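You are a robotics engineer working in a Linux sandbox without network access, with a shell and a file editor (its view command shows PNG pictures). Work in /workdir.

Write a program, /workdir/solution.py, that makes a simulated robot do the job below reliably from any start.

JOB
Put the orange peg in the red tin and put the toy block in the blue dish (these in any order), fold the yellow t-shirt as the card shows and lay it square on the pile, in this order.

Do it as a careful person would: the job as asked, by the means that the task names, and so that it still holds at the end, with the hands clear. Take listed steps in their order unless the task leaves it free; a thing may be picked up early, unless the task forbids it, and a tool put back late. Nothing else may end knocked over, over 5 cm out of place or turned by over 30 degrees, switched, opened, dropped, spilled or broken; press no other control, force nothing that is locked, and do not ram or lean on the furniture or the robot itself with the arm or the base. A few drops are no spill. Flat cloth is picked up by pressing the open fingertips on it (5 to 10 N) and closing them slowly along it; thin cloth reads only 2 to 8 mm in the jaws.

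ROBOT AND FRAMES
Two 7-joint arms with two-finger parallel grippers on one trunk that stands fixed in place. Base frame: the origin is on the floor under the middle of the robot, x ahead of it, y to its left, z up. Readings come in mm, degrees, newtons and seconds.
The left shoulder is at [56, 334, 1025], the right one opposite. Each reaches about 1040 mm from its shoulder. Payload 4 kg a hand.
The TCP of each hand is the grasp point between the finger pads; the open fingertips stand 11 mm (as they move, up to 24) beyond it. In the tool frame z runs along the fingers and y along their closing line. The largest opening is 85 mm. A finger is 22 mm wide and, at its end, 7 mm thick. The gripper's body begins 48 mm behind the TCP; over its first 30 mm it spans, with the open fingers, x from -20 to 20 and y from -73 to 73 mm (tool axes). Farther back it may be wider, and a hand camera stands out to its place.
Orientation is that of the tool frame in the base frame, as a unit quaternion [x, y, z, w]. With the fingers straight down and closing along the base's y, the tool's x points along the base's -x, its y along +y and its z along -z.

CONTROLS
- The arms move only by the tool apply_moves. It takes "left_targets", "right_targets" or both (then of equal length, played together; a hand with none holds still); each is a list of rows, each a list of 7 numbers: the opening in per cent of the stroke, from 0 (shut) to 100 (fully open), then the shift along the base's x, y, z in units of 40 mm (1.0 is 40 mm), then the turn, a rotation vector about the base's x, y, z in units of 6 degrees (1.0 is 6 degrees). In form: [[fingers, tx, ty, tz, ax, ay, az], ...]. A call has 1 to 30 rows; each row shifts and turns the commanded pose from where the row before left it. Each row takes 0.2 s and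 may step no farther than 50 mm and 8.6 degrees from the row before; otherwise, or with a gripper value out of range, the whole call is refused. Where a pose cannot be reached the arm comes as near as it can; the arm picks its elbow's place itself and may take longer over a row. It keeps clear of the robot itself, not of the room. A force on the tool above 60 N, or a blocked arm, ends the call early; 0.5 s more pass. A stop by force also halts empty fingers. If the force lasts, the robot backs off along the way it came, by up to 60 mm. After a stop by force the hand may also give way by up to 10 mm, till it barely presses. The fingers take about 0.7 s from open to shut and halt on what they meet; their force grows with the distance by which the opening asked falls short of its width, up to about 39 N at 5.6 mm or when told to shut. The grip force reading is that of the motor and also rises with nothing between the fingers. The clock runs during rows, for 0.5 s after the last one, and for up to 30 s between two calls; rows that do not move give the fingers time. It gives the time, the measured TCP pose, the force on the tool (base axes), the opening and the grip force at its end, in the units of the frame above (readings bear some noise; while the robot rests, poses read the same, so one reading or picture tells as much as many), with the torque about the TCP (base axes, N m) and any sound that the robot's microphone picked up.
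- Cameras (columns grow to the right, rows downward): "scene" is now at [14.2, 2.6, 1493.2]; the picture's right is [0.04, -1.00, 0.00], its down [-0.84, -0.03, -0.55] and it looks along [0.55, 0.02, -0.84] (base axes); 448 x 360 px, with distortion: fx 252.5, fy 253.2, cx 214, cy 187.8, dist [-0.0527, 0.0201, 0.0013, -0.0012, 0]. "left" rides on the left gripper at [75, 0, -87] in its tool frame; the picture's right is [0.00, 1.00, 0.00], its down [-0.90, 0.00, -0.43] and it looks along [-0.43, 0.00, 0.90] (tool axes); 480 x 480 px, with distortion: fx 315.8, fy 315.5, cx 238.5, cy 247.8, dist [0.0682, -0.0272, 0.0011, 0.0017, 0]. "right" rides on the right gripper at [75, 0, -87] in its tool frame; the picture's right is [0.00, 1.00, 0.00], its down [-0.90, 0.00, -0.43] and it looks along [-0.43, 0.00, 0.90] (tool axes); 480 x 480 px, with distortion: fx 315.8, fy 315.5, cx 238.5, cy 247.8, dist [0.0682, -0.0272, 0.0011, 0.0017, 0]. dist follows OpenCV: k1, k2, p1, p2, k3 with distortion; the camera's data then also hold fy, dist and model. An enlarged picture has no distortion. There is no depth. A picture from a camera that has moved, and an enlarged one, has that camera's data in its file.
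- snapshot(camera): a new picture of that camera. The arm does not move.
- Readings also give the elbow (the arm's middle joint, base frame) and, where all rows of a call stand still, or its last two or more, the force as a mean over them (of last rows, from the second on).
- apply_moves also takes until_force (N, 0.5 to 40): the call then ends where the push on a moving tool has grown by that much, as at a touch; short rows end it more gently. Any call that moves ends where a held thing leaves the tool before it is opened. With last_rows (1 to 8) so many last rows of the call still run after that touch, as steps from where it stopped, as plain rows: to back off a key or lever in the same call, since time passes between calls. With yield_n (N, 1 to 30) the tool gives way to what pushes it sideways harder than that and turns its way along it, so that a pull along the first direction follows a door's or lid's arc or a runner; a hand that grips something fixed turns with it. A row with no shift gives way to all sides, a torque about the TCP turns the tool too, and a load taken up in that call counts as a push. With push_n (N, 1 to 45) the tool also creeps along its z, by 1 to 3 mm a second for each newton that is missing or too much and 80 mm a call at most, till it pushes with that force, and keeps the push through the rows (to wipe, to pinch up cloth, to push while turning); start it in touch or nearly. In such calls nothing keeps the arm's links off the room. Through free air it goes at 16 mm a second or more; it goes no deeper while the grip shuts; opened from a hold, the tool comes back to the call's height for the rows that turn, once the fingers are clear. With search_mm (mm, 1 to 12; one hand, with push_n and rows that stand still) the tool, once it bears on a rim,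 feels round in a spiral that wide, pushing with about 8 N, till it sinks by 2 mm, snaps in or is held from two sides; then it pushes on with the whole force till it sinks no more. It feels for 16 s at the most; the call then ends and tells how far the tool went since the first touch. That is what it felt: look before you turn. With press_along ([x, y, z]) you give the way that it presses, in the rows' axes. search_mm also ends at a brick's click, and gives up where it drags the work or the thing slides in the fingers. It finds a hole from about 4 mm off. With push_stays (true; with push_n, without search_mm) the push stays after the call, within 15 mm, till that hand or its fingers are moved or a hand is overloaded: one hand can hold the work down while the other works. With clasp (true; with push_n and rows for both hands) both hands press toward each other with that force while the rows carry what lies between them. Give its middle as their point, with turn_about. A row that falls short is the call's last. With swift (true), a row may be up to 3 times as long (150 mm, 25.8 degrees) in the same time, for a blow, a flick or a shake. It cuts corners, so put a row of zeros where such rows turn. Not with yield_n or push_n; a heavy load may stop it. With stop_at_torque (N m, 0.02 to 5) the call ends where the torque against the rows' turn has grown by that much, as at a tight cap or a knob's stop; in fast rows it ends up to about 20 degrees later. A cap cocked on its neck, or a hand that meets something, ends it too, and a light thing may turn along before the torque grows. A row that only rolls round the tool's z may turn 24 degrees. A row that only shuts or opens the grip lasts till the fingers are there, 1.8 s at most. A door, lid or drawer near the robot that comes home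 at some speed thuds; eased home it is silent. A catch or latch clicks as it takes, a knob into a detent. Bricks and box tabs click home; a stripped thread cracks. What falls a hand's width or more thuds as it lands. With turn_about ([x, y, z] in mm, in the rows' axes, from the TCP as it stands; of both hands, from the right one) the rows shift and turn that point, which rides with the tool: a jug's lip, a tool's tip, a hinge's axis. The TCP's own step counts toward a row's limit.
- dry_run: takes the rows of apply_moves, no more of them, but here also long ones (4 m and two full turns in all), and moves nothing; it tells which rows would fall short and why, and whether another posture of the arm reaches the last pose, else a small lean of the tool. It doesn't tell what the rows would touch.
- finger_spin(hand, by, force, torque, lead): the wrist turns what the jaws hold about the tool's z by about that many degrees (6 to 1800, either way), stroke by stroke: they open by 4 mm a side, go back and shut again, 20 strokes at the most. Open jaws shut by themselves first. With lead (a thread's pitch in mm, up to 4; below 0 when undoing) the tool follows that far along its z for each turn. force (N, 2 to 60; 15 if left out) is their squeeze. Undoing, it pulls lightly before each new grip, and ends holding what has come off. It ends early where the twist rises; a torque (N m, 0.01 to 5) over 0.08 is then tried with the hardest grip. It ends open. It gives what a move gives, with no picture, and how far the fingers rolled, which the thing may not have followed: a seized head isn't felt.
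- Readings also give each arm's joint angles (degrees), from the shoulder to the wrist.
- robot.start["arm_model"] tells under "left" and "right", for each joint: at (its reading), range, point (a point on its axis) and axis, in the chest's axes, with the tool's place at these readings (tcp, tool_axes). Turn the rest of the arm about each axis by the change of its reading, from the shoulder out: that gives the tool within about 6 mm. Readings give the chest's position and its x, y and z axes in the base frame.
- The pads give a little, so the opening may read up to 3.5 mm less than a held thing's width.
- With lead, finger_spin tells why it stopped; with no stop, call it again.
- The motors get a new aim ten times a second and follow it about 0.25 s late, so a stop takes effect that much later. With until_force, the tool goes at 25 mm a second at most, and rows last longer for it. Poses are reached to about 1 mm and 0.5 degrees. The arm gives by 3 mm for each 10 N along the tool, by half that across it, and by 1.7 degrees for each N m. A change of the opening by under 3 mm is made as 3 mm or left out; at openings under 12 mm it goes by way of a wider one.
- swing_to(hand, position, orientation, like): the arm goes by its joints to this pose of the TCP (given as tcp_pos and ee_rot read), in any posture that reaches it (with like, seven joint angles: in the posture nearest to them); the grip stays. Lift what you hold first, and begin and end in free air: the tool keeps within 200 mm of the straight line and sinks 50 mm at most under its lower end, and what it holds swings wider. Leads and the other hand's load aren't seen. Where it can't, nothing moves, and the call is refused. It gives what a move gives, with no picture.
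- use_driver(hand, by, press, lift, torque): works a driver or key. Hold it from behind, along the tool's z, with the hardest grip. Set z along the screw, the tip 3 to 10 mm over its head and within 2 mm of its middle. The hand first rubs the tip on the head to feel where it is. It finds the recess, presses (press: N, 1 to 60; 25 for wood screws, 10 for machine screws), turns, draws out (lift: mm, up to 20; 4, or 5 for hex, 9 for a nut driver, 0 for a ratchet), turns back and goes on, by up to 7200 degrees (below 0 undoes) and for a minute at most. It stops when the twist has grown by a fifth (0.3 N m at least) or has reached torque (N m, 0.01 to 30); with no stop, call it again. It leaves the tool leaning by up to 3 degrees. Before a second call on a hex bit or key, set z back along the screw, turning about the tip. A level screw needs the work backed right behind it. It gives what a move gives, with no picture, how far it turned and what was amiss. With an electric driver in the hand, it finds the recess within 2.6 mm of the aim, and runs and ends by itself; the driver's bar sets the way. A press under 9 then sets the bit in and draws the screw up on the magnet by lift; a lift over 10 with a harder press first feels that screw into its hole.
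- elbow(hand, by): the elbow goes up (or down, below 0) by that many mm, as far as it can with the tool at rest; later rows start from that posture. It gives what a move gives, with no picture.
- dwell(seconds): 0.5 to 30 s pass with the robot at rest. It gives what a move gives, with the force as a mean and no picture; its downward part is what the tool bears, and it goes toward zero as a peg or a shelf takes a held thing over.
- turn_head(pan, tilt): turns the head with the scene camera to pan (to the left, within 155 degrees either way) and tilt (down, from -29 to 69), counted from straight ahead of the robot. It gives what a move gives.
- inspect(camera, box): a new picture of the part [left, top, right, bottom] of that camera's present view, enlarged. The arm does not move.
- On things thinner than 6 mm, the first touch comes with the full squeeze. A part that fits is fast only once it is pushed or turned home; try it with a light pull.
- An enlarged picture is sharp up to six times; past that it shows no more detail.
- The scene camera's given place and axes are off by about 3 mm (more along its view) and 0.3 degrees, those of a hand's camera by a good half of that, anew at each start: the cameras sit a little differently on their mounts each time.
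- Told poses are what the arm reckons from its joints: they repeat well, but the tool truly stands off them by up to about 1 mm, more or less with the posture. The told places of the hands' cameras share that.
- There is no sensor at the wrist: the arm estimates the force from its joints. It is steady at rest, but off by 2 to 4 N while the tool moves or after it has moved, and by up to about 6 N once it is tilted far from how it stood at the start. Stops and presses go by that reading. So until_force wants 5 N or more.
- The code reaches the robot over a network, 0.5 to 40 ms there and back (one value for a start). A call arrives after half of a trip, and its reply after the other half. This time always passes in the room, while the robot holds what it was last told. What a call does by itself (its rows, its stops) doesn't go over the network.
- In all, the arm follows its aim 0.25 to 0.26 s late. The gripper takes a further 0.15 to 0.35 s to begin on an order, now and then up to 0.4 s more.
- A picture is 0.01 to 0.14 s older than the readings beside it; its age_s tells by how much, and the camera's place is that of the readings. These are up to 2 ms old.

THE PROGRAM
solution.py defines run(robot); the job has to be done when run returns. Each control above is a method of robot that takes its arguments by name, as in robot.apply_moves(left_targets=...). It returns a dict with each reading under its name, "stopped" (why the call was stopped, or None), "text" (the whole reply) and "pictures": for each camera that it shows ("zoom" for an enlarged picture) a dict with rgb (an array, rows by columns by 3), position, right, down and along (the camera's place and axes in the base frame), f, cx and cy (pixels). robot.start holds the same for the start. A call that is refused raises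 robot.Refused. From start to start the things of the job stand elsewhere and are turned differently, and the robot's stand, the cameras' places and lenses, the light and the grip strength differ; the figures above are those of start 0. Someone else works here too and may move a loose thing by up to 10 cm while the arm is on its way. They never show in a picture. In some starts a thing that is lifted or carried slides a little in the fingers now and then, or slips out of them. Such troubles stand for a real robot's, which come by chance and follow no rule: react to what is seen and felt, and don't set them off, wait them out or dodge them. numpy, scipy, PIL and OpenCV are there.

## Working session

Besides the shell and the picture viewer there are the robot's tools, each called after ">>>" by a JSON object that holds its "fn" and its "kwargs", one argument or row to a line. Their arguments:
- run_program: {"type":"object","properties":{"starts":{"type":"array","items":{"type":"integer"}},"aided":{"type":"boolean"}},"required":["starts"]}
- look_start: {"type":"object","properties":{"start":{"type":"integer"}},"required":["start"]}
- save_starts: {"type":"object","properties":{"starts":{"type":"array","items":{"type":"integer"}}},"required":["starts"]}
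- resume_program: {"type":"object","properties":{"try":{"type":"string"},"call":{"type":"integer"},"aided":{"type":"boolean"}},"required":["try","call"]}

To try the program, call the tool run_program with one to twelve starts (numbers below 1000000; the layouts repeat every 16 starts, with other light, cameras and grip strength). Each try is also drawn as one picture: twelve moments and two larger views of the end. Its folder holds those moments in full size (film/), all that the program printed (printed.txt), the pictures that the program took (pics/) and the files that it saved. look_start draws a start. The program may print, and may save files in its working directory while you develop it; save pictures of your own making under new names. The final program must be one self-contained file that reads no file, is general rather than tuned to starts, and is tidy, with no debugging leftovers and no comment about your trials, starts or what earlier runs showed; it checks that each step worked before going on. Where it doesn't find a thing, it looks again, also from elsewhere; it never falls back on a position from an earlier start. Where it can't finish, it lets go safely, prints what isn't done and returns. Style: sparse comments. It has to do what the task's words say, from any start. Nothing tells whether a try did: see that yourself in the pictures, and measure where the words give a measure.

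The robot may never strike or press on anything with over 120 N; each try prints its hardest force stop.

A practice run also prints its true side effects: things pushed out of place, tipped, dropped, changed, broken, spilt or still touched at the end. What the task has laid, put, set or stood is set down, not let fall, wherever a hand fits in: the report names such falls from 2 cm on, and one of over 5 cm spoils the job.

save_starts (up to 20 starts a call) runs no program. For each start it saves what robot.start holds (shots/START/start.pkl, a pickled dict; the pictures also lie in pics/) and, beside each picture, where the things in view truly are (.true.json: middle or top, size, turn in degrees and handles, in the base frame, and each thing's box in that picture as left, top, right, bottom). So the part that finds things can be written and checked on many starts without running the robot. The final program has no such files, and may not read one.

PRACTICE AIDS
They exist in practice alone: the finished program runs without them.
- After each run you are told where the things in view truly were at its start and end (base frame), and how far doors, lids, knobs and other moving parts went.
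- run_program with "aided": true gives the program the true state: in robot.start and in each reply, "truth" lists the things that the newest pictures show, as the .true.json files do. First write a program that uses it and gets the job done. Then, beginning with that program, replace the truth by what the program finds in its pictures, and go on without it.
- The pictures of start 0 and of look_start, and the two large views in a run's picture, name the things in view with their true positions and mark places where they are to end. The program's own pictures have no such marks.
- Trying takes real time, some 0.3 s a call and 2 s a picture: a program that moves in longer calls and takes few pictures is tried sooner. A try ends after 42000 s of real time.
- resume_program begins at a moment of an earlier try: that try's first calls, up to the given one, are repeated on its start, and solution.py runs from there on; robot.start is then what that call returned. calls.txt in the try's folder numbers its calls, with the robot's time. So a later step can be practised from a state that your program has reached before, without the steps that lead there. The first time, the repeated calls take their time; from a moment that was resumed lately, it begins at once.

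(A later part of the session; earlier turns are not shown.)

>>> {"fn": "run_program", "kwargs": {
  "starts": [1,17,33,49,65,81,97,113,129,145,161,177]
}}

```text
start 1: the program ran to its end; ended at 88 s after 63 calls; force stops 0; side effects: kt toy was dropped, not set down; toy block was let fall 6 cm into its place; picture: runs/018_start1/film.png
truly, at the start (base frame, mm): orange peg middle [466.0, 226.0, 748.0], turned 7.0 degrees; red tin top [501.0, 402.0, 744.0], turned -116.0 degrees; toy block middle [700.0, -307.0, 756.0], turned -131.0 degrees; blue dish top [695.0, -420.0, 744.0], turned -90.0 degrees; yellow t-shirt middle [625.0, -10.0, 742.0], its own corners (two of the hem, then the upper outer ends) [[420.0, 141.0, 742.0], [420.0, -161.0, 743.0], [726.0, -240.0, 743.0], [726.0, 220.0, 743.0]], the middle of its top edge [805.0, -10.0, 742.0], 100% lying open; folded green t-shirt middle [531.0, -380.0, 791.0], turned -90.0 degrees; folded cream t-shirt middle [532.0, -375.0, 770.0], turned -89.0 degrees; folded blue t-shirt middle [527.0, -381.0, 750.0], turned -91.0 degrees; red tin middle [501.0, 402.0, 760.0], turned -116.0 degrees; blue dish middle [695.0, -420.0, 750.0], turned -90.0 degrees
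truly, at the end (base frame, mm): orange peg middle [502.0, 403.0, 752.0], turned 10.0 degrees; red tin top [501.0, 402.0, 744.0], turned -116.0 degrees; toy block middle [804.0, -278.0, 756.0], turned 157.0 degrees; blue dish top [695.0, -420.0, 744.0], turned -90.0 degrees; yellow t-shirt middle [625.0, -10.0, 742.0], its own corners (two of the hem, then the upper outer ends) [[420.0, 141.0, 742.0], [420.0, -161.0, 743.0], [726.0, -240.0, 743.0], [726.0, 220.0, 743.0]], the middle of its top edge [805.0, -10.0, 742.0], 100% lying open; folded green t-shirt middle [531.0, -380.0, 791.0], turned -90.0 degrees; red tin middle [501.0, 402.0, 760.0], turned -116.0 degrees; folded cream t-shirt middle [532.0, -375.0, 770.0], turned -89.0 degrees; folded blue t-shirt middle [527.0, -381.0, 750.0], turned -91.0 degrees; blue dish middle [695.0, -420.0, 750.0], turned -90.0 degrees
the toy block was not found

start 17: the program ran to its end; ended at 277 s after 173 calls; force stops 0; side effects: none; picture: runs/018_start17/film.png
truly, at the start (base frame, mm): orange peg middle [466.0, 226.0, 748.0], turned 7.0 degrees; red tin top [501.0, 402.0, 744.0], turned -116.0 degrees; toy block middle [700.0, -307.0, 756.0], turned -131.0 degrees; blue dish top [695.0, -420.0, 744.0], turned -90.0 degrees; yellow t-shirt middle [625.0, -10.0, 742.0], its own corners (two of the hem, then the upper outer ends) [[420.0, 141.0, 742.0], [420.0, -161.0, 743.0], [726.0, -240.0, 743.0], [726.0, 220.0, 743.0]], the middle of its top edge [805.0, -10.0, 742.0], 100% lying open; red tin middle [501.0, 402.0, 760.0], turned -116.0 degrees; folded green t-shirt middle [531.0, -380.0, 791.0], turned -90.0 degrees; folded cream t-shirt middle [532.0, -375.0, 770.0], turned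 -89.0 degrees; folded blue t-shirt middle [527.0, -381.0, 750.0], turned -91.0 degrees
truly, at the end (base frame, mm): orange peg middle [503.0, 401.0, 752.0], turned 11.0 degrees; red tin top [501.0, 402.0, 744.0], turned -116.0 degrees; toy block middle [700.0, -421.0, 760.0], turned 172.0 degrees; blue dish top [695.0, -420.0, 744.0], turned -90.0 degrees; yellow t-shirt middle [496.0, -329.0, 795.0], its own corners (two of the hem, then the upper outer ends) [[456.0, -192.0, 752.0], [609.0, -247.0, 749.0], [457.0, -478.0, 803.0], [466.0, -342.0, 817.0]], the middle of its top edge [614.0, -383.0, 803.0], 43% lying open; folded green t-shirt middle [531.0, -380.0, 791.0], turned -90.0 degrees; red tin middle [501.0, 402.0, 760.0], turned -116.0 degrees; folded cream t-shirt middle [532.0, -375.0, 770.0], turned -89.0 degrees; folded blue t-shirt middle [527.0, -381.0, 750.0], turned -91.0 degrees; blue dish middle [695.0, -420.0, 750.0], turned -90.0 degrees

start 33: the program ran to its end; ended at 271 s after 173 calls; force stops 0; side effects: none; picture: runs/018_start33/film.png
truly, at the start (base frame, mm): orange peg middle [466.0, 226.0, 748.0], turned 7.0 degrees; red tin top [501.0, 402.0, 744.0], turned -116.0 degrees; toy block middle [700.0, -307.0, 756.0], turned -131.0 degrees; blue dish top [695.0, -420.0, 744.0], turned -90.0 degrees; yellow t-shirt middle [625.0, -10.0, 742.0], its own corners (two of the hem, then the upper outer ends) [[420.0, 141.0, 742.0], [420.0, -161.0, 743.0], [726.0, -240.0, 743.0], [726.0, 220.0, 743.0]], the middle of its top edge [805.0, -10.0, 742.0], 100% lying open; folded green t-shirt middle [530.0, -380.0, 791.0], turned -90.0 degrees; folded cream t-shirt middle [532.0, -375.0, 770.0], turned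 -89.0 degrees; folded blue t-shirt middle [527.0, -381.0, 750.0], turned -91.0 degrees; red tin middle [501.0, 402.0, 760.0], turned -116.0 degrees; blue dish middle [695.0, -420.0, 750.0], turned -90.0 degrees
truly, at the end (base frame, mm): orange peg middle [504.0, 400.0, 752.0], turned 13.0 degrees; red tin top [501.0, 402.0, 744.0], turned -116.0 degrees; toy block middle [698.0, -421.0, 760.0], turned 172.0 degrees; blue dish top [695.0, -420.0, 744.0], turned -90.0 degrees; yellow t-shirt middle [495.0, -330.0, 797.0], its own corners (two of the hem, then the upper outer ends) [[475.0, -201.0, 751.0], [545.0, -232.0, 746.0], [500.0, -471.0, 801.0], [469.0, -344.0, 806.0]], the middle of its top edge [619.0, -371.0, 803.0], 37% lying open; folded green t-shirt middle [530.0, -380.0, 791.0], turned -90.0 degrees; red tin middle [501.0, 402.0, 760.0], turned -116.0 degrees; folded cream t-shirt middle [532.0, -375.0, 770.0], turned -89.0 degrees; folded blue t-shirt middle [527.0, -381.0, 750.0], turned -91.0 degrees; blue dish middle [695.0, -420.0, 750.0], turned -90.0 degrees

start 49: the program ran to its end; ended at 269 s after 173 calls; force stops 0; side effects: none; picture: runs/018_start49/film.png
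truly, at the start (base frame, mm): orange peg middle [466.0, 226.0, 748.0], turned 7.0 degrees; red tin top [501.0, 402.0, 744.0], turned -116.0 degrees; toy block middle [700.0, -307.0, 756.0], turned -131.0 degrees; blue dish top [695.0, -420.0, 744.0], turned -90.0 degrees; yellow t-shirt middle [625.0, -10.0, 742.0], its own corners (two of the hem, then the upper outer ends) [[420.0, 141.0, 742.0], [420.0, -161.0, 743.0], [726.0, -240.0, 743.0], [726.0, 220.0, 743.0]], the middle of its top edge [805.0, -10.0, 742.0], 100% lying open; folded green t-shirt middle [530.0, -380.0, 791.0], turned -90.0 degrees; folded cream t-shirt middle [532.0, -375.0, 770.0], turned -89.0 degrees; red tin middle [501.0, 402.0, 760.0], turned -116.0 degrees; folded blue t-shirt middle [527.0, -381.0, 750.0], turned -91.0 degrees; blue dish middle [695.0, -420.0, 750.0], turned -90.0 degrees
truly, at the end (base frame, mm): orange peg middle [502.0, 402.0, 752.0], turned 12.0 degrees; red tin top [501.0, 402.0, 744.0], turned -116.0 degrees; toy block middle [698.0, -419.0, 760.0], turned -98.0 degrees; blue dish top [695.0, -420.0, 744.0], turned -90.0 degrees; yellow t-shirt middle [492.0, -393.0, 826.0], its own corners (two of the hem, then the upper outer ends) [[589.0, -322.0, 826.0], [517.0, -356.0, 846.0], [482.0, -353.0, 865.0], [515.0, -448.0, 813.0]], the middle of its top edge [550.0, -466.0, 824.0], 22% lying open; folded green t-shirt middle [530.0, -380.0, 791.0], turned -90.0 degrees; red tin middle [501.0, 402.0, 760.0], turned -116.0 degrees; folded cream t-shirt middle [532.0, -375.0, 770.0], turned -89.0 degrees; folded blue t-shirt middle [527.0, -381.0, 750.0], turned -91.0 degrees; blue dish middle [695.0, -420.0, 750.0], turned -90.0 degrees

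start 65: the program ran to its end; ended at 273 s after 173 calls; force stops 0; side effects: none; picture: runs/018_start65/film.png
truly, at the start (base frame, mm): orange peg middle [466.0, 226.0, 748.0], turned 7.0 degrees; red tin top [501.0, 402.0, 744.0], turned -116.0 degrees; toy block middle [700.0, -307.0, 756.0], turned -131.0 degrees; blue dish top [695.0, -420.0, 744.0], turned -90.0 degrees; yellow t-shirt middle [625.0, -10.0, 742.0], its own corners (two of the hem, then the upper outer ends) [[420.0, 141.0, 742.0], [420.0, -161.0, 743.0], [726.0, -240.0, 743.0], [726.0, 220.0, 743.0]], the middle of its top edge [805.0, -10.0, 742.0], 100% lying open; folded green t-shirt middle [531.0, -380.0, 791.0], turned -90.0 degrees; folded cream t-shirt middle [532.0, -375.0, 770.0], turned -89.0 degrees; folded blue t-shirt middle [527.0, -381.0, 750.0], turned -91.0 degrees; blue dish middle [695.0, -420.0, 750.0], turned -90.0 degrees; red tin middle [501.0, 402.0, 760.0], turned -116.0 degrees
truly, at the end (base frame, mm): orange peg middle [502.0, 404.0, 752.0], turned 10.0 degrees; red tin top [501.0, 402.0, 744.0], turned -116.0 degrees; toy block middle [700.0, -420.0, 760.0], turned 172.0 degrees; blue dish top [695.0, -420.0, 744.0], turned -90.0 degrees; yellow t-shirt middle [519.0, -362.0, 819.0], its own corners (two of the hem, then the upper outer ends) [[622.0, -335.0, 812.0], [473.0, -413.0, 808.0], [541.0, -318.0, 811.0], [506.0, -414.0, 811.0]], the middle of its top edge [610.0, -342.0, 816.0], 23% lying open; folded green t-shirt middle [531.0, -380.0, 791.0], turned -90.0 degrees; red tin middle [501.0, 402.0, 760.0], turned -116.0 degrees; folded cream t-shirt middle [532.0, -375.0, 770.0], turned -89.0 degrees; folded blue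 t-shirt middle [527.0, -381.0, 750.0], turned -91.0 degrees; blue dish middle [695.0, -420.0, 750.0], turned -90.0 degrees

start 81: the program ran to its end; ended at 274 s after 173 calls; force stops 0; side effects: none; picture: runs/018_start81/film.png
truly, at the start (base frame, mm): orange peg middle [466.0, 226.0, 748.0], turned 7.0 degrees; red tin top [501.0, 402.0, 744.0], turned -116.0 degrees; toy block middle [700.0, -307.0, 756.0], turned -131.0 degrees; blue dish top [695.0, -420.0, 744.0], turned -90.0 degrees; yellow t-shirt middle [625.0, -10.0, 742.0], its own corners (two of the hem, then the upper outer ends) [[420.0, 141.0, 742.0], [420.0, -161.0, 743.0], [726.0, -240.0, 743.0], [726.0, 220.0, 743.0]], the middle of its top edge [805.0, -10.0, 742.0], 100% lying open; folded green t-shirt middle [531.0, -380.0, 791.0], turned -90.0 degrees; folded cream t-shirt middle [532.0, -375.0, 770.0], turned -89.0 degrees; red tin middle [501.0, 402.0, 760.0], turned -116.0 degrees; folded blue t-shirt middle [527.0, -381.0, 750.0], turned -91.0 degrees; blue dish middle [695.0, -420.0, 750.0], turned -90.0 degrees
truly, at the end (base frame, mm): orange peg middle [503.0, 400.0, 752.0], turned 9.0 degrees; red tin top [501.0, 402.0, 744.0], turned -116.0 degrees; toy block middle [699.0, -419.0, 760.0], turned 173.0 degrees; blue dish top [695.0, -420.0, 744.0], turned -90.0 degrees; yellow t-shirt middle [500.0, -325.0, 801.0], its own corners (two of the hem, then the upper outer ends) [[489.0, -165.0, 750.0], [569.0, -245.0, 745.0], [431.0, -467.0, 803.0], [518.0, -331.0, 810.0]], the middle of its top edge [610.0, -378.0, 806.0], 40% lying open; folded green t-shirt middle [531.0, -380.0, 791.0], turned -90.0 degrees; red tin middle [501.0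, 402.0, 760.0], turned -116.0 degrees; folded cream t-shirt middle [532.0, -375.0, 770.0], turned -89.0 degrees; folded blue t-shirt middle [527.0, -381.0, 750.0], turned -91.0 degrees; blue dish middle [695.0, -420.0, 750.0], turned -90.0 degrees

start 97: the program ran to its end; ended at 282 s after 179 calls; force stops 0; side effects: none; picture: runs/018_start97/film.png
truly, at the start (base frame, mm): orange peg middle [466.0, 226.0, 748.0], turned 7.0 degrees; red tin top [501.0, 402.0, 744.0], turned -116.0 degrees; toy block middle [700.0, -307.0, 756.0], turned -131.0 degrees; blue dish top [695.0, -420.0, 744.0], turned -90.0 degrees; yellow t-shirt middle [625.0, -10.0, 742.0], its own corners (two of the hem, then the upper outer ends) [[420.0, 141.0, 742.0], [420.0, -161.0, 743.0], [726.0, -240.0, 743.0], [726.0, 220.0, 743.0]], the middle of its top edge [805.0, -10.0, 742.0], 100% lying open; folded green t-shirt middle [530.0, -380.0, 791.0], turned -90.0 degrees; folded cream t-shirt middle [532.0, -375.0, 770.0], turned -89.0 degrees; folded blue t-shirt middle [527.0, -381.0, 750.0], turned -91.0 degrees; red tin middle [501.0, 402.0, 760.0], turned -116.0 degrees; blue dish middle [695.0, -420.0, 750.0], turned -90.0 degrees
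truly, at the end (base frame, mm): orange peg middle [502.0, 402.0, 752.0], turned 12.0 degrees; red tin top [501.0, 402.0, 744.0], turned -116.0 degrees; toy block middle [697.0, -420.0, 760.0], turned 172.0 degrees; blue dish top [695.0, -420.0, 744.0], turned -90.0 degrees; yellow t-shirt middle [504.0, -335.0, 802.0], its own corners (two of the hem, then the upper outer ends) [[513.0, -191.0, 741.0], [559.0, -241.0, 747.0], [536.0, -412.0, 802.0], [495.0, -315.0, 815.0]], the middle of its top edge [613.0, -394.0, 803.0], 34% lying open; folded green t-shirt middle [530.0, -380.0, 791.0], turned -90.0 degrees; red tin middle [501.0, 402.0, 760.0], turned -116.0 degrees; folded cream t-shirt middle [532.0, -375.0, 770.0], turned -89.0 degrees; folded blue t-shirt middle [527.0, -381.0, 750.0], turned -91.0 degrees; blue dish middle [695.0, -420.0, 750.0], turned -90.0 degrees

start 113: the program ran to its end; ended at 273 s after 173 calls; force stops 0; side effects: none; picture: runs/018_start113/film.png
truly, at the start (base frame, mm): orange peg middle [466.0, 226.0, 748.0], turned 7.0 degrees; red tin top [501.0, 402.0, 744.0], turned -116.0 degrees; toy block middle [700.0, -307.0, 756.0], turned -131.0 degrees; blue dish top [695.0, -420.0, 744.0], turned -90.0 degrees; yellow t-shirt middle [625.0, -10.0, 742.0], its own corners (two of the hem, then the upper outer ends) [[420.0, 141.0, 742.0], [420.0, -161.0, 743.0], [726.0, -240.0, 743.0], [726.0, 220.0, 743.0]], the middle of its top edge [805.0, -10.0, 742.0], 100% lying open; folded green t-shirt middle [530.0, -380.0, 791.0], turned -90.0 degrees; folded cream t-shirt middle [532.0, -375.0, 770.0], turned -89.0 degrees; folded blue t-shirt middle [527.0, -381.0, 750.0], turned -91.0 degrees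; red tin middle [501.0, 402.0, 760.0], turned -116.0 degrees; blue dish middle [695.0, -420.0, 750.0], turned -90.0 degrees
truly, at the end (base frame, mm): orange peg middle [503.0, 402.0, 752.0], turned 13.0 degrees; red tin top [501.0, 402.0, 744.0], turned -116.0 degrees; toy block middle [697.0, -419.0, 760.0], turned 172.0 degrees; blue dish top [695.0, -420.0, 744.0], turned -90.0 degrees; yellow t-shirt middle [497.0, -320.0, 795.0], its own corners (two of the hem, then the upper outer ends) [[474.0, -167.0, 751.0], [640.0, -260.0, 748.0], [445.0, -467.0, 812.0], [480.0, -324.0, 813.0]], the middle of its top edge [602.0, -372.0, 809.0], 42% lying open; folded green t-shirt middle [530.0, -380.0, 791.0], turned -90.0 degrees; red tin middle [501.0, 402.0, 760.0], turned -116.0 degrees; folded cream t-shirt middle [532.0, -375.0, 770.0], turned -89.0 degrees; folded blue t-shirt middle [527.0, -381.0, 750.0], turned -91.0 degrees; blue dish middle [695.0, -420.0, 750.0], turned -90.0 degrees

start 129: the program ran to its end; ended at 269 s after 173 calls; force stops 0; side effects: none; picture: runs/018_start129/film.png
truly, at the start (base frame, mm): orange peg middle [466.0, 226.0, 748.0], turned 7.0 degrees; red tin top [501.0, 402.0, 744.0], turned -116.0 degrees; toy block middle [700.0, -307.0, 756.0], turned -131.0 degrees; blue dish top [695.0, -420.0, 744.0], turned -90.0 degrees; yellow t-shirt middle [625.0, -10.0, 742.0], its own corners (two of the hem, then the upper outer ends) [[420.0, 141.0, 742.0], [420.0, -161.0, 743.0], [726.0, -240.0, 743.0], [726.0, 220.0, 743.0]], the middle of its top edge [805.0, -10.0, 742.0], 100% lying open; folded green t-shirt middle [530.0, -380.0, 791.0], turned -90.0 degrees; folded cream t-shirt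 middle [532.0, -375.0, 770.0], turned -89.0 degrees; red tin middle [501.0, 402.0, 760.0], turned -116.0 degrees; folded blue t-shirt middle [527.0, -381.0, 750.0], turned -91.0 degrees
truly, at the end (base frame, mm): orange peg middle [503.0, 401.0, 752.0], turned 12.0 degrees; red tin top [501.0, 402.0, 744.0], turned -116.0 degrees; toy block middle [701.0, -419.0, 760.0], turned 172.0 degrees; blue dish top [695.0, -420.0, 744.0], turned -90.0 degrees; yellow t-shirt middle [497.0, -330.0, 799.0], its own corners (two of the hem, then the upper outer ends) [[475.0, -188.0, 754.0], [569.0, -239.0, 747.0], [491.0, -361.0, 808.0], [452.0, -349.0, 813.0]], the middle of its top edge [609.0, -367.0, 803.0], 36% lying open; folded green t-shirt middle [530.0, -380.0, 791.0], turned -90.0 degrees; red tin middle [501.0, 402.0, 760.0], turned -116.0 degrees; folded cream t-shirt middle [532.0, -375.0, 770.0], turned -89.0 degrees; folded blue t-shirt middle [527.0, -381.0, 750.0], turned -91.0 degrees; blue dish middle [695.0, -420.0, 750.0], turned -90.0 degrees

start 145: the program ran to its end; ended at 297 s after 186 calls; force stops 0; side effects: none; picture: runs/018_start145/film.png
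truly, at the start (base frame, mm): orange peg middle [466.0, 226.0, 748.0], turned 7.0 degrees; red tin top [501.0, 402.0, 744.0], turned -116.0 degrees; toy block middle [700.0, -307.0, 756.0], turned -131.0 degrees; blue dish top [695.0, -420.0, 744.0], turned -90.0 degrees; yellow t-shirt middle [625.0, -10.0, 742.0], its own corners (two of the hem, then the upper outer ends) [[420.0, 141.0, 742.0], [420.0, -161.0, 743.0], [726.0, -240.0, 743.0], [726.0, 220.0, 743.0]], the middle of its top edge [805.0, -10.0, 742.0], 100% lying open; folded green t-shirt middle [530.0, -380.0, 791.0], turned -90.0 degrees; folded cream t-shirt middle [532.0, -375.0, 770.0], turned -89.0 degrees; folded blue t-shirt middle [527.0, -381.0, 750.0], turned -91.0 degrees; red tin middle [501.0, 402.0, 760.0], turned -116.0 degrees; blue dish middle [695.0, -420.0, 750.0], turned -90.0 degrees
truly, at the end (base frame, mm): orange peg middle [503.0, 400.0, 752.0], turned 12.0 degrees; red tin top [501.0, 402.0, 744.0], turned -116.0 degrees; toy block middle [701.0, -422.0, 760.0], turned 172.0 degrees; blue dish top [695.0, -420.0, 744.0], turned -90.0 degrees; yellow t-shirt middle [503.0, -323.0, 799.0], its own corners (two of the hem, then the upper outer ends) [[505.0, -169.0, 746.0], [554.0, -213.0, 753.0], [461.0, -466.0, 801.0], [525.0, -364.0, 802.0]], the middle of its top edge [587.0, -368.0, 803.0], 35% lying open; folded green t-shirt middle [530.0, -380.0, 791.0], turned -90.0 degrees; red tin middle [501.0, 402.0, 760.0], turned -116.0 degrees; folded cream t-shirt middle [532.0, -375.0, 770.0], turned -89.0 degrees; folded blue t-shirt middle [527.0, -381.0, 750.0], turned -91.0 degrees; blue dish middle [695.0, -420.0, 750.0], turned -90.0 degrees

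start 161: the program ran to its end; ended at 274 s after 173 calls; force stops 0; side effects: none; picture: runs/018_start161/film.png
truly, at the start (base frame, mm): orange peg middle [466.0, 226.0, 748.0], turned 7.0 degrees; red tin top [501.0, 402.0, 744.0], turned -116.0 degrees; toy block middle [700.0, -307.0, 756.0], turned -131.0 degrees; blue dish top [695.0, -420.0, 744.0], turned -90.0 degrees; yellow t-shirt middle [625.0, -10.0, 742.0], its own corners (two of the hem, then the upper outer ends) [[420.0, 141.0, 742.0], [420.0, -161.0, 743.0], [726.0, -240.0, 743.0], [726.0, 220.0, 743.0]], the middle of its top edge [805.0, -10.0, 742.0], 100% lying open; folded green t-shirt middle [531.0, -380.0, 791.0], turned -90.0 degrees; folded cream t-shirt middle [532.0, -375.0, 770.0], turned -89.0 degrees; folded blue t-shirt middle [527.0, -381.0, 750.0], turned -91.0 degrees; red tin middle [501.0, 402.0, 760.0], turned -116.0 degrees; blue dish middle [695.0, -420.0, 750.0], turned -90.0 degrees
truly, at the end (base frame, mm): orange peg middle [502.0, 402.0, 752.0], turned 12.0 degrees; red tin top [501.0, 402.0, 744.0], turned -116.0 degrees; toy block middle [698.0, -418.0, 760.0], turned 172.0 degrees; blue dish top [695.0, -420.0, 744.0], turned -90.0 degrees; yellow t-shirt middle [502.0, -357.0, 821.0], its own corners (two of the hem, then the upper outer ends) [[581.0, -335.0, 808.0], [459.0, -279.0, 773.0], [487.0, -337.0, 835.0], [508.0, -425.0, 821.0]], the middle of its top edge [605.0, -383.0, 803.0], 25% lying open; folded green t-shirt middle [531.0, -380.0, 791.0], turned -90.0 degrees; red tin middle [501.0, 402.0, 760.0], turned -116.0 degrees; folded cream t-shirt middle [532.0, -375.0, 770.0], turned -89.0 degrees; folded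 blue t-shirt middle [527.0, -381.0, 750.0], turned -91.0 degrees; blue dish middle [695.0, -420.0, 750.0], turned -90.0 degrees

start 177: the program ran to its end; ended at 272 s after 173 calls; force stops 0; side effects: none; picture: runs/018_start177/film.png
truly, at the start (base frame, mm): orange peg middle [466.0, 226.0, 748.0], turned 7.0 degrees; red tin top [501.0, 402.0, 744.0], turned -116.0 degrees; toy block middle [700.0, -307.0, 756.0], turned -131.0 degrees; blue dish top [695.0, -420.0, 744.0], turned -90.0 degrees; yellow t-shirt middle [625.0, -10.0, 742.0], its own corners (two of the hem, then the upper outer ends) [[420.0, 141.0, 742.0], [420.0, -161.0, 743.0], [726.0, -240.0, 743.0], [726.0, 220.0, 743.0]], the middle of its top edge [805.0, -10.0, 742.0], 100% lying open; folded green t-shirt middle [530.0, -380.0, 791.0], turned -90.0 degrees; folded cream t-shirt middle [532.0, -375.0, 770.0], turned -89.0 degrees; folded blue t-shirt middle [527.0, -381.0, 750.0], turned -91.0 degrees; red tin middle [501.0, 402.0, 760.0], turned -116.0 degrees; blue dish middle [695.0, -420.0, 750.0], turned -90.0 degrees
truly, at the end (base frame, mm): orange peg middle [504.0, 402.0, 752.0], turned 13.0 degrees; red tin top [501.0, 402.0, 744.0], turned -116.0 degrees; toy block middle [701.0, -419.0, 760.0], turned 173.0 degrees; blue dish top [695.0, -420.0, 744.0], turned -90.0 degrees; yellow t-shirt middle [502.0, -346.0, 800.0], its own corners (two of the hem, then the upper outer ends) [[457.0, -194.0, 753.0], [578.0, -266.0, 752.0], [452.0, -467.0, 752.0], [519.0, -334.0, 810.0]], the middle of its top edge [633.0, -398.0, 803.0], 41% lying open; folded green t-shirt middle [530.0, -380.0, 791.0], turned -90.0 degrees; red tin middle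 [501.0, 402.0, 760.0], turned -116.0 degrees; folded cream t-shirt middle [532.0, -375.0, 770.0], turned -89.0 degrees; folded blue t-shirt middle [527.0, -381.0, 750.0], turned -91.0 degrees; blue dish middle [695.0, -420.0, 750.0], turned -90.0 degrees
```

```bash
cd /workdir && cat dev/lg.sh dev/grid.py dev/pk.py dev/mk.sh; ls runs/018_start17 runs/018_start17/pics; cat runs/018_start17/log.txt | cut -c1-220; echo; cat runs/018_start1/log.txt | cut -c1-250
```

```text
#!/bin/bash
# usage: lg.sh RUN regex [width]
for r in $(ls -d /workdir/runs/$1* | sort -t t -k4 -n | awk -F'start' '{print $2" "$0}' | sort -n | cut -d' ' -f2); do echo -n "${r##*start}: "; grep -E "$2" $r/log.txt | sed -E 's/ t=[0-9.]+ rt=[0-9]+ +/ /; s/array|np.float64|np\.|Box|Shirt|middle=|length=|width=|axis=|hem=|[][()]//g; s/([0-9]\.[0-9]{2})[0-9]+/\1/g; s/ +/ /g; s/ F[-0-9]+, [-0-9]+, / F/g' | ( [ -n "$4" ] && sed 's/|.*//' || cat ) | tr '\n' ';' | cut -c1-${3:-400}; echo; done | grep -v '^$'
import sys,glob,cv2,numpy as np
# usage: grid.py RUN pattern picks cols width [crop l,t,r,b fractions]
run,pat,picks,cols,W=sys.argv[1:6]; cols=int(cols); W=int(W)
crop=[float(v) for v in sys.argv[6].split(',')] if len(sys.argv)>6 else [0,0,1,1]
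ims=[]
for r in [r for k in run.split(',') for r in sorted(glob.glob(f'/workdir/runs/{k}'+('' if 'start' in k else '*')),key=lambda r:int(r.split('start')[-1]))]:
    fs=[f for f in sorted(glob.glob(r+f'/pics/*{pat}*.png')) if not f.split('/')[-1].startswith('000')]
    for i in map(int,picks.split(',')):
        im=cv2.imread(fs[i]) if -len(fs)<=i<len(fs) else np.zeros((358,448,3),np.uint8); h,w=im.shape[:2]
        im=im[int(crop[1]*h):int(crop[3]*h),int(crop[0]*w):int(crop[2]*w)]
        im=cv2.convertScaleAbs(im,alpha=min(2,225/max(1,np.percentile(im[...,2],97))))
        im=cv2.resize(im,(W,int(W*im.shape[0]/im.shape[1])),interpolation=cv2.INTER_CUBIC)
        cv2.putText(im,r.split('start')[-1],(4,14),0,0.55,(255,0,255),2); ims.append(im)
H=max(i.shape[0] for i in ims); ims=[cv2.copyMakeBorder(i,0,H-i.shape[0],0,0,0) for i in ims]
while len(ims)%cols: ims.append(ims[0]*0)
cv2.imwrite('/tmp/a.png',np.vstack([np.hstack(ims[i:i+cols]) for i in range(0,len(ims),cols)]))
import sys,glob,cv2,numpy as np
# usage: pk.py width cols run:pattern:index ...
W,cols=int(sys.argv[1]),int(sys.argv[2]); ims=[]
for a in sys.argv[3:]:
    r,pat,idx=a.split(':'); fs=sorted(glob.glob(f'/workdir/runs/{r}/pics/*{pat}*.png'))
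    for i in idx.split(','):
        f=fs[int(i)]; im=cv2.imread(f); im=cv2.convertScaleAbs(im,alpha=min(2,225/max(1,np.percentile(im[...,2],97))))
        im=cv2.resize(im,(W,int(W*im.shape[0]/im.shape[1])),interpolation=cv2.INTER_CUBIC); cv2.putText(im,r.split('start')[-1]+' '+f.split('/')[-1][:-4],(4,14),0,0.5,(255,0,255),2); ims.append(im)
H=max(i.shape[0] for i in ims); ims=[cv2.copyMakeBorder(i,0,H-i.shape[0],0,0,0) for i in ims]
while len(ims)%cols: ims.append(ims[0]*0)
cv2.imwrite('/tmp/a.png',np.vstack([np.hstack(ims[i:i+cols]) for i in range(0,len(ims),cols)]))
#!/bin/bash
# usage: mk.sh 'python dict of variants'
cd /workdir; cat parts/a.py parts/b.py parts/c.py parts/d.py parts/e.py parts/dev.py > solution.py; python3 dev/keys.py >> solution.py; echo "VARIANTS = ${1:-{\}}" >> solution.py; python3 -c "import ast;ast.parse(open('solution.py').read())" && tail -1 solution.py
runs/018_start17:
calls.txt
film
film.png
log.txt
pics
printed.txt
solution.py

runs/018_start17/pics:
000_left.json
000_left.png
000_right.json
000_right.png
000_scene.json
000_scene.png
002_scene.json
002_scene.png
009_zoom.json
009_zoom.png
010_zoom.json
010_zoom.png
011_zoom.json
011_zoom.png
013_left.json
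013_left.png
017_left.json
017_left.png
025_left.json
025_left.png
036_left.json
036_left.png
037_left.json
037_left.png
039_zoom.json
039_zoom.png
040_zoom.json
040_zoom.png
043_right.json
043_right.png
046_right.json
046_right.png
055_right.json
055_right.png
065_right.json
065_right.png
066_right.json
066_right.png
069_zoom.json
069_zoom.png
070_zoom.json
070_zoom.png
075_left.json
075_left.png
076_right.json
076_right.png
083_left.json
083_left.png
086_left.json
086_left.png
092_zoom.json
092_zoom.png
093_zoom.json
093_zoom.png
098_left.json
098_left.png
109_zoom.json
109_zoom.png
113_left.json
113_left.png
124_zoom.json
124_zoom.png
125_zoom.json
125_zoom.png
130_right.json
130_right.png
140_zoom.json
140_zoom.png
145_right.json
145_right.png
155_zoom.json
155_zoom.png
158_right.json
158_right.png
169_left.json
169_left.png
170_right.json
170_right.png
177_right.json
177_right.png
179_zoom.json
179_zoom.png
181_right.json
181_right.png
183_right.json
183_right.png
193_zoom.json
193_zoom.png
196_zoom.json
196_zoom.png
201_zoom.json
201_zoom.png
204_right.json
204_right.png
picked t=31.3 rt=32  | l [467, 226, 841] F[0, 2, -2] w18.8
!!  q[[-6, 40, 4, 106, -5, 33, 6]] t=40.7 rt=45 STOP stopped in row 12 (left hand): the force on the tool changed by as much as was asked; the commanded  | l [503, 401, 749] F[0, 2, 1] w18.8
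set t=40.7 rt=45 STOP stopped in row 12 (left hand): the force on the tool changed by as much as was asked; the commanded  | l [503, 401, 749] F[0, 2, 1] w18.8
picked t=64.1 rt=70  | r [701, -308, 844] F[1, -1, 1] w32.0
!!  q[[-10, 60, -6, 57, 6, 62, -3]] t=73.6 rt=83 STOP stopped in row 12 (right hand): the force on the tool changed by as much as was asked; the commanded | r [699, -422, 752] F[0, -1, 3] w32.0
set t=73.6 rt=83 STOP stopped in row 12 (right hand): the force on the tool changed by as much as was asked; the commanded | r [699, -422, 752] F[0, -1, 3] w32.0
shirt Shirt(hem=array([417.55,   0.4 , 743.  ]), axis=array([ 1., -0.,  0.]), scale=array([1., 1.]), match=np.float64(0.97398794411302), face_up=np.True_) t=82.0 rt=92 
edge 392.0 lane 0 t=82.0 rt=93 
offset -0.5 t=88.5 rt=99  | l [758, 139, 788] F[0, 1, 0] w43.6 | r [758, -138, 787] F[1, 0, 2] w42.9
offset 10.5 t=88.5 rt=100  | l [758, 139, 788] F[0, 1, 0] w43.6 | r [758, -138, 787] F[1, 0, 2] w42.9
down t=91.2 rt=117  | l [758, 139, 742] F[1, 1, 4] w43.6 | r [768, -144, 742] F[2, -1, 7] w43.6
shut t=93.1 rt=160  | l [741, 128, 744] F[2, 1, 8] w3.3 | r [751, -134, 744] F[4, -3, 7] w4.0
low t=101.1 rt=308  | l [440, 140, 750] F[0, -1, 2] w3.3 | r [440, -139, 749] F[3, 0, 1] w4.0
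shirt Shirt(hem=array([752.94,  18.42, 743.  ]), axis=array([-1.  , -0.02,  0.  ]), scale=array([0.96, 0.98]), match=np.float64(0.9533666230399226), face_up=np.False_) t=108.7 rt=353 
side 145 230 t=108.7 rt=353 
offset -9.5 t=115.3 rt=359  | l [710, 155, 785] F[-1, 0, 1] w34.0
down t=118.1 rt=369  | l [710, 146, 741] F[-1, 2, 6] w34.0
shut t=120.0 rt=394  | l [712, 130, 742] F[0, 3, 7] w3.3
side 86 221 t=130.0 rt=470 
offset -5.5 t=135.8 rt=475  | l [496, 211, 783] F[0, 1, 0] w30.0
down t=138.6 rt=492  | l [495, 206, 741] F[0, 1, 8] w30.4
shut t=140.5 rt=522  | l [490, 194, 742] F[1, 3, 9] w2.3
side 84 84 t=152.2 rt=642 
side 142 236 t=152.2 rt=643 
offset 11.5 t=158.9 rt=649  | r [715, -116, 785] F[1, 0, 3] w34.0
down t=161.5 rt=675  | r [716, -128, 742] F[0, -2, 6] w34.0
shut t=163.5 rt=705  | r [717, -112, 743] F[0, -4, 9] w2.3
side 101 230 t=173.8 rt=792 
offset -5.5 t=180.3 rt=798  | r [502, -213, 783] F[0, -1, 3] w30.4
down t=183.0 rt=822  | r [500, -207, 741] F[0, -2, 7] w30.4
shut t=185.0 rt=856  | r [495, -196, 742] F[1, -4, 10] w2.3
side 96 91 t=196.7 rt=987 
strip Box(middle=array([562.35,   5.22, 746.  ]), axis=array([ 1.  , -0.01,  0.  ]), length=389.2648620605469, width=183.17459106445312) t=200.4 rt=991  | r [561, -74, 918] F[0, -2, 2] w13.2
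down t=210.1 rt=1018  | l [750, 62, 749] F[1, 0, 2] w35.3 | r [749, -56, 748] F[1, -2, 4] w35.3
shut t=212.0 rt=1054  | l [734, 59, 749] F[3, 0, 7] w3.3 | r [734, -55, 749] F[3, -2, 7] w4.0
slant 8 draw [61.99 -0.85  0.  ] t=212.8 rt=1069  | l [731, 59, 754] F[0, 0, 0] w3.3 | r [732, -54, 753] F[2, -1, 0] w3.6
collar [np.float64(420.23454957745855), np.float64(423.110992671565)] was 429.59260754882536 t=218.7 rt=1190  | l [489, 67, 776] F[0, 1, 1] w3.3 | r [483, -54, 775] F[3, 0, 1] w3.6
over 16.878607324644804 t=219.8 rt=1212  | l [472, 66, 768] F[1, 0, 1] w3.3 | r [467, -54, 768] F[3, 0, 1] w4.0
bundle Box(middle=array([523.44,   9.71, 748.  ]), axis=array([1.  , 0.02, 0.  ]), length=215.57447814941406, width=196.099853515625) t=228.6 rt=1266  | r [522, -90, 918] F[2, 0, 2] w14.9
pile Box(middle=array([ 530.25, -382.5 ,  798.88]), axis=array([1., 0., 0.]), length=199.0, width=182.0) t=236.8 rt=1274  | r [426, -434, 938] F[0, -2, 1] w14.9
down t=246.7 rt=1308  | l [427, 61, 751] F[0, 0, 5] w51.2 | r [430, -36, 751] F[0, -2, 9] w51.2
shut t=249.1 rt=1357  | l [451, 54, 748] F[-3, 1, 8] w2.6 | r [455, -29, 747] F[2, 0, 4] w2.3
behind [np.int64(0), np.int64(0)] t=251.2 rt=1404  | l [476, 54, 835] F[1, 1, 0] w2.6 | r [479, -29, 835] F[3, 1, 0] w2.3
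hang t=257.7 rt=1505  | l [431, -334, 1004] F[2, 1, 1] w2.6 | r [431, -422, 1003] F[2, 0, -1] w2.3
laid t=261.5 rt=1577  | l [601, -336, 819] F[0, 0, 2] w2.6 | r [600, -422, 819] F[2, -1, 2] w2.3
end Box(middle=array([ 523.31, -363.94,  810.88]), axis=array([0.96, 0.29, 0.  ]), length=196.142822265625, width=226.03628540039062) t=273.0 rt=1620  | r [531, -472, 917] F[1, -2, 4] w13.2

picked t=29.0 rt=28  | l [468, 226, 841] F[1, 1, 0] w18.5
!!  q[[-6, 40, 4, 105, -5, 33, 5]] t=38.2 rt=41 STOP stopped in row 12 (left hand): the force on the tool changed by as much as was asked; the commanded  | l [504, 404, 748] F[1, -1, 3] w18.5
set t=38.2 rt=41 STOP stopped in row 12 (left hand): the force on the tool changed by as much as was asked; the commanded  | l [504, 404, 748] F[1, -1, 3] w18.5
!!  q[[-4, 55, -16, 52, 14, 73, 35]] t=59.9 rt=65 STOP stopped in row 4 (right hand): the held thing left the tool; the commanded pose is now the measured  | r [700, -307, 842] F[0, 1, 3] w0.0
picked t=59.9 rt=65 STOP stopped in row 4 (right hand): the held thing left the tool; the commanded pose is now the measured  | r [700, -307, 842] F[0, 1, 3] w0.0
TROUBLE the toy block was not found t=88.1 rt=102 
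```

```bash
cd /workdir && cat parts/b.py parts/c.py
```

```text
# Seeing

# Log ratios (red/green, green/blue) against the white of the table.
COLOURS = {"table": [(0, 0)], "shirt": [(0.24, 0.81), (0.28, 1.1)], "red": [(0.93, 0.11), (1.3, 0.2)],
           "orange": [(0.58, 0.55), (0.75, 0.85)], "green": [(-0.32, 0.2)], "blue": [(-0.42, -0.32), (-0.8, -0.43)],
           "wood": [(0.1, 0.3)], "letter": [(-0.3, 0.55)]}


def project(picture, points):
    d = points - np.asarray(picture["position"])
    depth = np.maximum(d @ picture["along"], 1)
    x, y = d @ picture["right"] / depth, d @ picture["down"] / depth
    if "dist" in picture:
        k1, k2, p1, p2, k3 = picture["dist"]
        r = x * x + y * y
        s = 1 + np.minimum(r, 2.5) * (k1 + np.minimum(r, 2.5) * (k2 + np.minimum(r, 2.5) * k3))
        x, y = x * s + 2 * p1 * x * y + p2 * (r + 2 * x * x), y * s + p1 * (r + 2 * y * y) + 2 * p2 * x * y
    return np.stack([picture["f"] * x + picture["cx"], picture.get("fy", picture["f"]) * y + picture["cy"]], -1)


def chroma(rgb):
    log = np.log(rgb.astype(np.float32) + 3)
    return log[..., :2] - log[..., 1:]


def white_of(picture):
    """The chroma of the bright, pale parts of a picture."""
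    rgb = cv2.blur(picture["rgb"], (5, 5)).reshape(-1, 3)
    tint, light = chroma(rgb), rgb.mean(1)
    pale = (np.linalg.norm(tint - (0.03, 0.07), axis=1) < 0.2) & (light > 60) & (rgb.max(1) < 250)
    if pale.mean() < 0.02:
        return np.array([0.03, 0.07])
    return np.median(tint[pale & (light >= np.median(light[pale]))], axis=0)


class Plan:
    """A picture as seen from straight above at height z, a millimetre to the cell, sorted by colour."""

    def __init__(self, picture, middle, half, z=CLOTH):
        self.corner, self.z = np.round(middle[:2]) - half, z
        cells = np.moveaxis(np.indices((2 * half + 1,) * 2), 0, -1)
        pixels = project(picture, self.place(cells)).astype(np.float32)
        self.seen = ((pixels >= 1) & (pixels <= np.array(picture["rgb"].shape[1::-1]) - 2)).all(-1)
        self.rgb = cv2.remap(cv2.GaussianBlur(picture["rgb"], (0, 0), 0.8), pixels, None, cv2.INTER_LINEAR)
        self.tint = chroma(self.rgb) - white_of(picture)
        far = [np.min([np.linalg.norm(self.tint - c, axis=-1) for c in shades], 0) for shades in COLOURS.values()]
        self.dark = self.rgb.max(-1) < 45
        self.label = np.where(self.seen & ~self.dark, np.argmin(far, 0), -1)

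    def place(self, cells):
        return np.concatenate([cells + self.corner, np.full(cells.shape[:-1] + (1,), self.z)], -1)

    def points(self, mask):
        return self.place(np.argwhere(mask))

    def sample(self, grid, points):
        return ndimage.map_coordinates(grid.astype(np.float32), np.moveaxis(points[..., :2] - self.corner, -1, 0),
                                       order=1)

    def mask(self, *names):
        return np.isin(self.label, [list(COLOURS).index(name) for name in names])

    def shirt(self):
        """The yellow shirt with its print."""
        found = blobs(self.mask("shirt"), 2)
        if not found:
            return np.zeros_like(self.seen)
        rim = morph(found[0], cv2.MORPH_DILATE, 4) & (self.tint[..., 1] > 0.33) & (self.label >= 0)
        return ndimage.binary_fill_holes(morph(found[0] | rim, cv2.MORPH_CLOSE, 4))


def morph(mask, operation, radius):
    disc = cv2.getStructuringElement(cv2.MORPH_ELLIPSE, (2 * radius + 1,) * 2)
    return cv2.morphologyEx(mask.astype(np.uint8), operation, disc) > 0


def blobs(mask, radius):
    """The parts of a mask that are thicker than a disc, the largest first."""
    labels, count = ndimage.label(morph(mask, cv2.MORPH_OPEN, radius))
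    areas = np.bincount(labels.ravel(), minlength=count + 1)[1:]
    return [labels == i + 1 for i in np.argsort(-areas)[:12] if areas[i] > 150]


@dataclass
class Box:
    middle: np.ndarray
    axis: np.ndarray
    length: float
    width: float

    def corners(self):
        return np.array([self.middle + i * self.length / 2 * self.axis + j * self.width / 2 * across(self.axis)
                         for i, j in ((1, 1), (1, -1), (-1, -1), (-1, 1))])

    def distance(self, points):
        d = np.abs((points - self.middle) @ np.stack([self.axis, across(self.axis)], 1))
        return np.linalg.norm(np.maximum(d - (self.length / 2, self.width / 2), 0), axis=-1)

    def along(self, direction):
        """The same box, with the side nearest to a direction as its axis."""
        quarters = int(round((bearing(direction) - bearing(self.axis)) / 90))
        sizes = (self.width, self.length) if quarters % 2 else (self.length, self.width)
        return Box(self.middle, heading(bearing(self.axis) + 90 * quarters), *sizes)


def box_round(points):
    middle, (a, b), angle = cv2.minAreaRect(points[:, :2].astype(np.float32))
    return Box(level(middle, points[0, 2]), heading(angle if a >= b else angle + 90), max(a, b), min(a, b))


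@dataclass
class Kind:
    """What a thing looks like: its colours, its height and the limits of its outline."""
    name: str
    colours: tuple
    height: float
    lengths: tuple
    widths: tuple


PEG = Kind("orange peg", ("orange",), 17, (55, 115), (12, 55))
BLOCK = Kind("toy block", ("wood", "letter"), 32, (24, 75), (22, 60))
TIN = Kind("red tin", ("red",), 40, (95, 200), (90, 180))
DISH = Kind("blue dish", ("blue",), 20, (75, 150), (65, 130))


def find(kind, picture, middle, half, floor=TABLE):
    """The outline of a thing in a picture, or None."""
    plan = Plan(picture, middle, half, floor + kind.height / 2)
    mask = plan.mask(*kind.colours)
    for other in {"green", "shirt", "red"} - set(kind.colours):
        mask &= ~morph(morph(plan.mask(other), cv2.MORPH_OPEN, 10), cv2.MORPH_DILATE, 3)
    mask = morph(morph(mask, cv2.MORPH_OPEN, 1), cv2.MORPH_CLOSE, 8 if kind is PEG else 3)
    shirt, found = plan.shirt(), []
    for blob in blobs(mask, 8 if kind is BLOCK else 2):
        box = box_round(plan.points(blob))
        filled = ndimage.binary_fill_holes(blob).sum() / (box.length * box.width)
        fits = kind.lengths[0] < box.length < kind.lengths[1] and kind.widths[0] < box.width < kind.widths[1]
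        lettered = kind is not BLOCK or plan.mask("letter", "green")[blob].mean() > 0.02
        if fits and lettered and filled > 0.5 and shirt[blob].mean() < 0.5:
            found.append(box)
    return min(found, key=lambda box: np.linalg.norm(level(box.middle - middle)), default=None)


def find_pile(picture, middle, half, z):
    """The top of the pile, if it lies at height z."""
    plan = Plan(picture, middle, half, z)
    for blob in blobs(morph(plan.mask("green"), cv2.MORPH_CLOSE, 3), 8):
        box = box_round(plan.points(blob)).along(X)
        if min(box.length, box.width) > 120:
            return box
    return None


def table_edge(picture, inside):
    """How far ahead the table begins, given a point near its front."""
    plan = Plan(picture, inside, 250, TABLE)
    light = np.log(plan.rgb.astype(np.float32) + 10)
    change = np.abs(ndimage.gaussian_filter1d(light, 1.5, axis=0, order=1)).sum(-1)
    profile = np.percentile(change, 30, axis=1)[150:245]
    peaks = np.flatnonzero((profile == ndimage.maximum_filter1d(profile, 7)) & (profile > 0.3 * profile.max()))
    return plan.corner[0] + 150 + peaks[-1]


# Half of a t-shirt's outline: from the hem along the shirt, and out from its middle.
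HEM_CORNER, ARMPIT, CUFF_LOW, CUFF_TOP, SHOULDER, COLLAR, NECK = OUTLINE = np.array(
    [(0, 151), (236, 151), (225, 186), (306, 230), (364, 123), (399, 50), (385, 25)], float)


@dataclass
class Shirt:
    hem: np.ndarray
    axis: np.ndarray
    scale: np.ndarray
    match: float = 0.0
    face_up: bool = False

    def at(self, point, side=1):
        """A point of the outline; side is 1 on the robot's left."""
        u, v = np.asarray(point) * self.scale
        return self.hem + u * self.axis + v * self.out(side)

    def out(self, side):
        return across(self.axis) * np.sign(self.axis[0]) * side

    def outline(self):
        return np.array([self.at(p) for p in OUTLINE] + [self.at(p, -1) for p in OUTLINE[::-1]])


def fit_shirt(plan):
    """The pose of the spread shirt, or None."""
    mask = plan.shirt()
    if mask.sum() < 40000:
        return None
    centre = plan.points(mask).mean(0)

    def placed(p):
        axis = heading(p[2])
        return Shirt(centre + [p[0], p[1], 0] - 200 * axis, axis, 1 + np.array(p[3:]) / 200)

    def misfit(p):
        drawn = np.zeros(mask.shape, np.uint8)
        cv2.fillPoly(drawn, [np.int32((placed(p).outline()[:, :2] - plan.corner)[:, ::-1] * 16)], 1, shift=4)
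        return np.count_nonzero(drawn ^ mask) / np.count_nonzero(mask)

    guess = np.array(min(([0, 0, a, 0, 0] for a in range(0, 360, 10)), key=misfit), float)
    best = optimize.minimize(misfit, guess, method="Nelder-Mead", options={
        "initial_simplex": guess + np.r_[np.zeros((1, 5)), 6 * np.eye(5)], "xatol": 0.2, "fatol": 1e-3})
    return replace(placed(best.x), match=1 - best.fun, face_up=(plan.mask("red") & mask).sum() > 800)


def edge_offset(plan, mask, point, out, reach=30, half=10):
    """How far beyond point, along out, the cloth ends; None if its edge isn't in sight."""
    steps = np.arange(-reach, reach + 1.0)
    grid = point + steps[:, None, None] * out + np.arange(-half, half + 1.0)[:, None] * across(out)
    cloth = plan.sample(mask, grid) > 0.5
    clear = plan.sample(plan.seen & ~plan.dark, grid) > 0.5
    ends = [np.flatnonzero(line)[-1] for line in cloth.T if line.any()]
    ends = [steps[i] + 0.5 for i in ends if i < len(steps) - 4 and clear[i + 4].mean() > 0.5]
    return float(np.median(ends)) if len(ends) > half else None


# Looking for things

def shoulder_line(hand, point):
    return unit(level(point - [56, 334 * SIDE[hand], 0]))


def look_down(rig, hand, middle, radius, height, facing=None):
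    """A picture from the hand's camera, from straight above, with the fingers out of the way."""
    facing = shoulder_line(hand, middle) if facing is None else facing
    rot = attitude(facing, 25)
    tip = level(middle, TABLE + height - 132) - facing * max(radius - 10, 35)
    rig.travel({hand: (within_reach(hand, tip, rot), rot)}, tip[2])
    return rig.snapshot(hand)


def search(rig, finder, name, sides=(1, -1, 0)):
    """finder(picture, middle, half), tried over the table with the scene camera and then with the hands."""
    rig.park()
    for side in sides:
        middle = np.array([620, 340 * side, TABLE])
        found = finder(rig.survey(middle, 260), middle, 280)
        if found:
            return found
    for side in sides:
        hand = "left" if side >= 0 else "right"
        for x in (520, 690):
            middle = np.array([x, 340 * side, TABLE])
            found = finder(look_down(rig, hand, middle, 70, 360, X), middle, 280)
            if found:
                return found
        rig.park(hand)
    raise Trouble(f"the {name} was not found")


def search_for(rig, kind, side):
    return search(rig, lambda *view: find(kind, *view), kind.name, (side, -side, 0))


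def close_look(rig, hand, kind, box):
    """A thing's outline from straight above it, following it if it has been moved."""
    small = kind.height * kind.lengths[1] < 2500
    height = 230 if small else 270
    for _ in range(5):
        picture = look_down(rig, hand, box.middle, box.length / 2, height)
        found = find(kind, picture, box.middle, 220)
        if found and np.linalg.norm(level(found.middle - box.middle)) < 25:
            return found
        box, height = found or box, height if found else height + 60
    return None


# The peg and the block

def choose_grasp(hand, kind, box, goal, obstacles):
    """The direction and lean of a grasp that has room and reaches both places."""
    options = []
    for quarter in range(0, 360, 90 if kind is BLOCK else 180):
        facing = heading(bearing(box.axis) + quarter)
        if facing @ shoulder_line(hand, box.middle) < -0.3:
            continue
        lean = max(least_lean(hand, level(box.middle, TABLE + 20), facing),
                   least_lean(hand, level(goal, TABLE + 20), shoulder_line(hand, goal)))
        fingers = box.middle + np.outer((-55, -30, 30, 55), across(facing))
        room = min([other.distance(fingers).min() for other in obstacles] + [25])
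        options.append((2 * room - lean + facing[0], facing, lean))
    return max(options, key=lambda option: option[0])[1:]


def pick(rig, hand, kind, box, goal, obstacles):
    """True once the thing is in the fingers and lifted."""
    facing, lean = choose_grasp(hand, kind, box, goal, obstacles)
    rot, low = attitude(facing, lean), TABLE + 0.25 * kind.height + 10 * np.sin(np.radians(lean)) + 1

    def grasp_point(found):
        return level(found.middle, low) + facing * np.tan(np.radians(lean)) * kind.height / 4

    rig.jaws({hand: min(box.width, 36) + 24})
    rig.travel({hand: (grasp_point(box) + Z * 75, rot)}, TABLE + 90)
    again = find(kind, rig.snapshot(hand), box.middle, 150)
    if not again or np.linalg.norm(level(again.middle - box.middle)) > 10:
        return False
    rig.go({hand: [(grasp_point(box) + Z * (kind.height + 2), rot)]})
    if not rig.move({hand: [(grasp_point(box), rot)]}, 5, until_force=8):
        rig.shift({hand: Z * 90})
        return False
    rig.jaws({hand: 0})
    rig.shift({hand: Z * 20}, 10)
    rig.shift({hand: Z * 75}, 25)
    note(rig, "picked")
    return rig.width(hand) > 5


def set_down(rig, hand, kind, vessel, box, lean):
    """Lower the held thing to the floor of the vessel; False if it had to stay in the fingers or is gone."""
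    rot = attitude(shoulder_line(hand, box.middle), lean)
    low = TABLE + 5 + 0.25 * kind.height + 10 * np.sin(np.radians(lean))
    rig.travel({hand: (level(box.middle, low + vessel.height + 20), rot)}, TABLE + 110)
    if rig.width(hand) < 5:
        return False
    if rig.move({hand: [(level(box.middle, low + 12), rot)]}, 5, until_force=8):
        rig.move({hand: [(level(box.middle, low - 6), rot)]}, 1.5, until_force=6)
    landed = rig.tip(hand)[2] < low + 14
    note(rig, "set")
    if landed:
        rig.jaws({hand: rig.width(hand) + 14}, 3)
    rig.shift({hand: Z * 20}, 10)
    rig.shift({hand: Z * 80})
    return landed


def lies_in(rig, hand, kind, vessel, box):
    box = close_look(rig, hand, vessel, box)
    found = box and find(kind, rig.snapshot(hand), box.middle, 120, TABLE + 4)
    return bool(found) and np.linalg.norm(level(found.middle - box.middle)) < (box.width - found.width) / 2


def stow(rig, kind, vessel, side, pile):
    """Put a thing into its vessel; gives the vessel's outline."""
    for _ in range(6):
        target, box = search_for(rig, vessel, side), search_for(rig, kind, side)
        hand = "left" if (target.middle + box.middle)[1] > 0 else "right"
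        box = close_look(rig, hand, kind, box)
        if box and pick(rig, hand, kind, box, target.middle, (pile, target)):
            lean = np.degrees(np.arccos(min(1, -rig.rot(hand).apply(Z)[2])))
            for _ in range(3):
                target = close_look(rig, hand, vessel, target) or target
                if rig.width(hand) < 5 or set_down(rig, hand, kind, vessel, target, lean):
                    break
            else:
                raise Trouble(f"the {kind.name} did not reach the floor of the {vessel.name}")
            if lies_in(rig, hand, kind, vessel, target):
                return target
    raise Trouble(f"the {kind.name} is not in the {vessel.name}")
```

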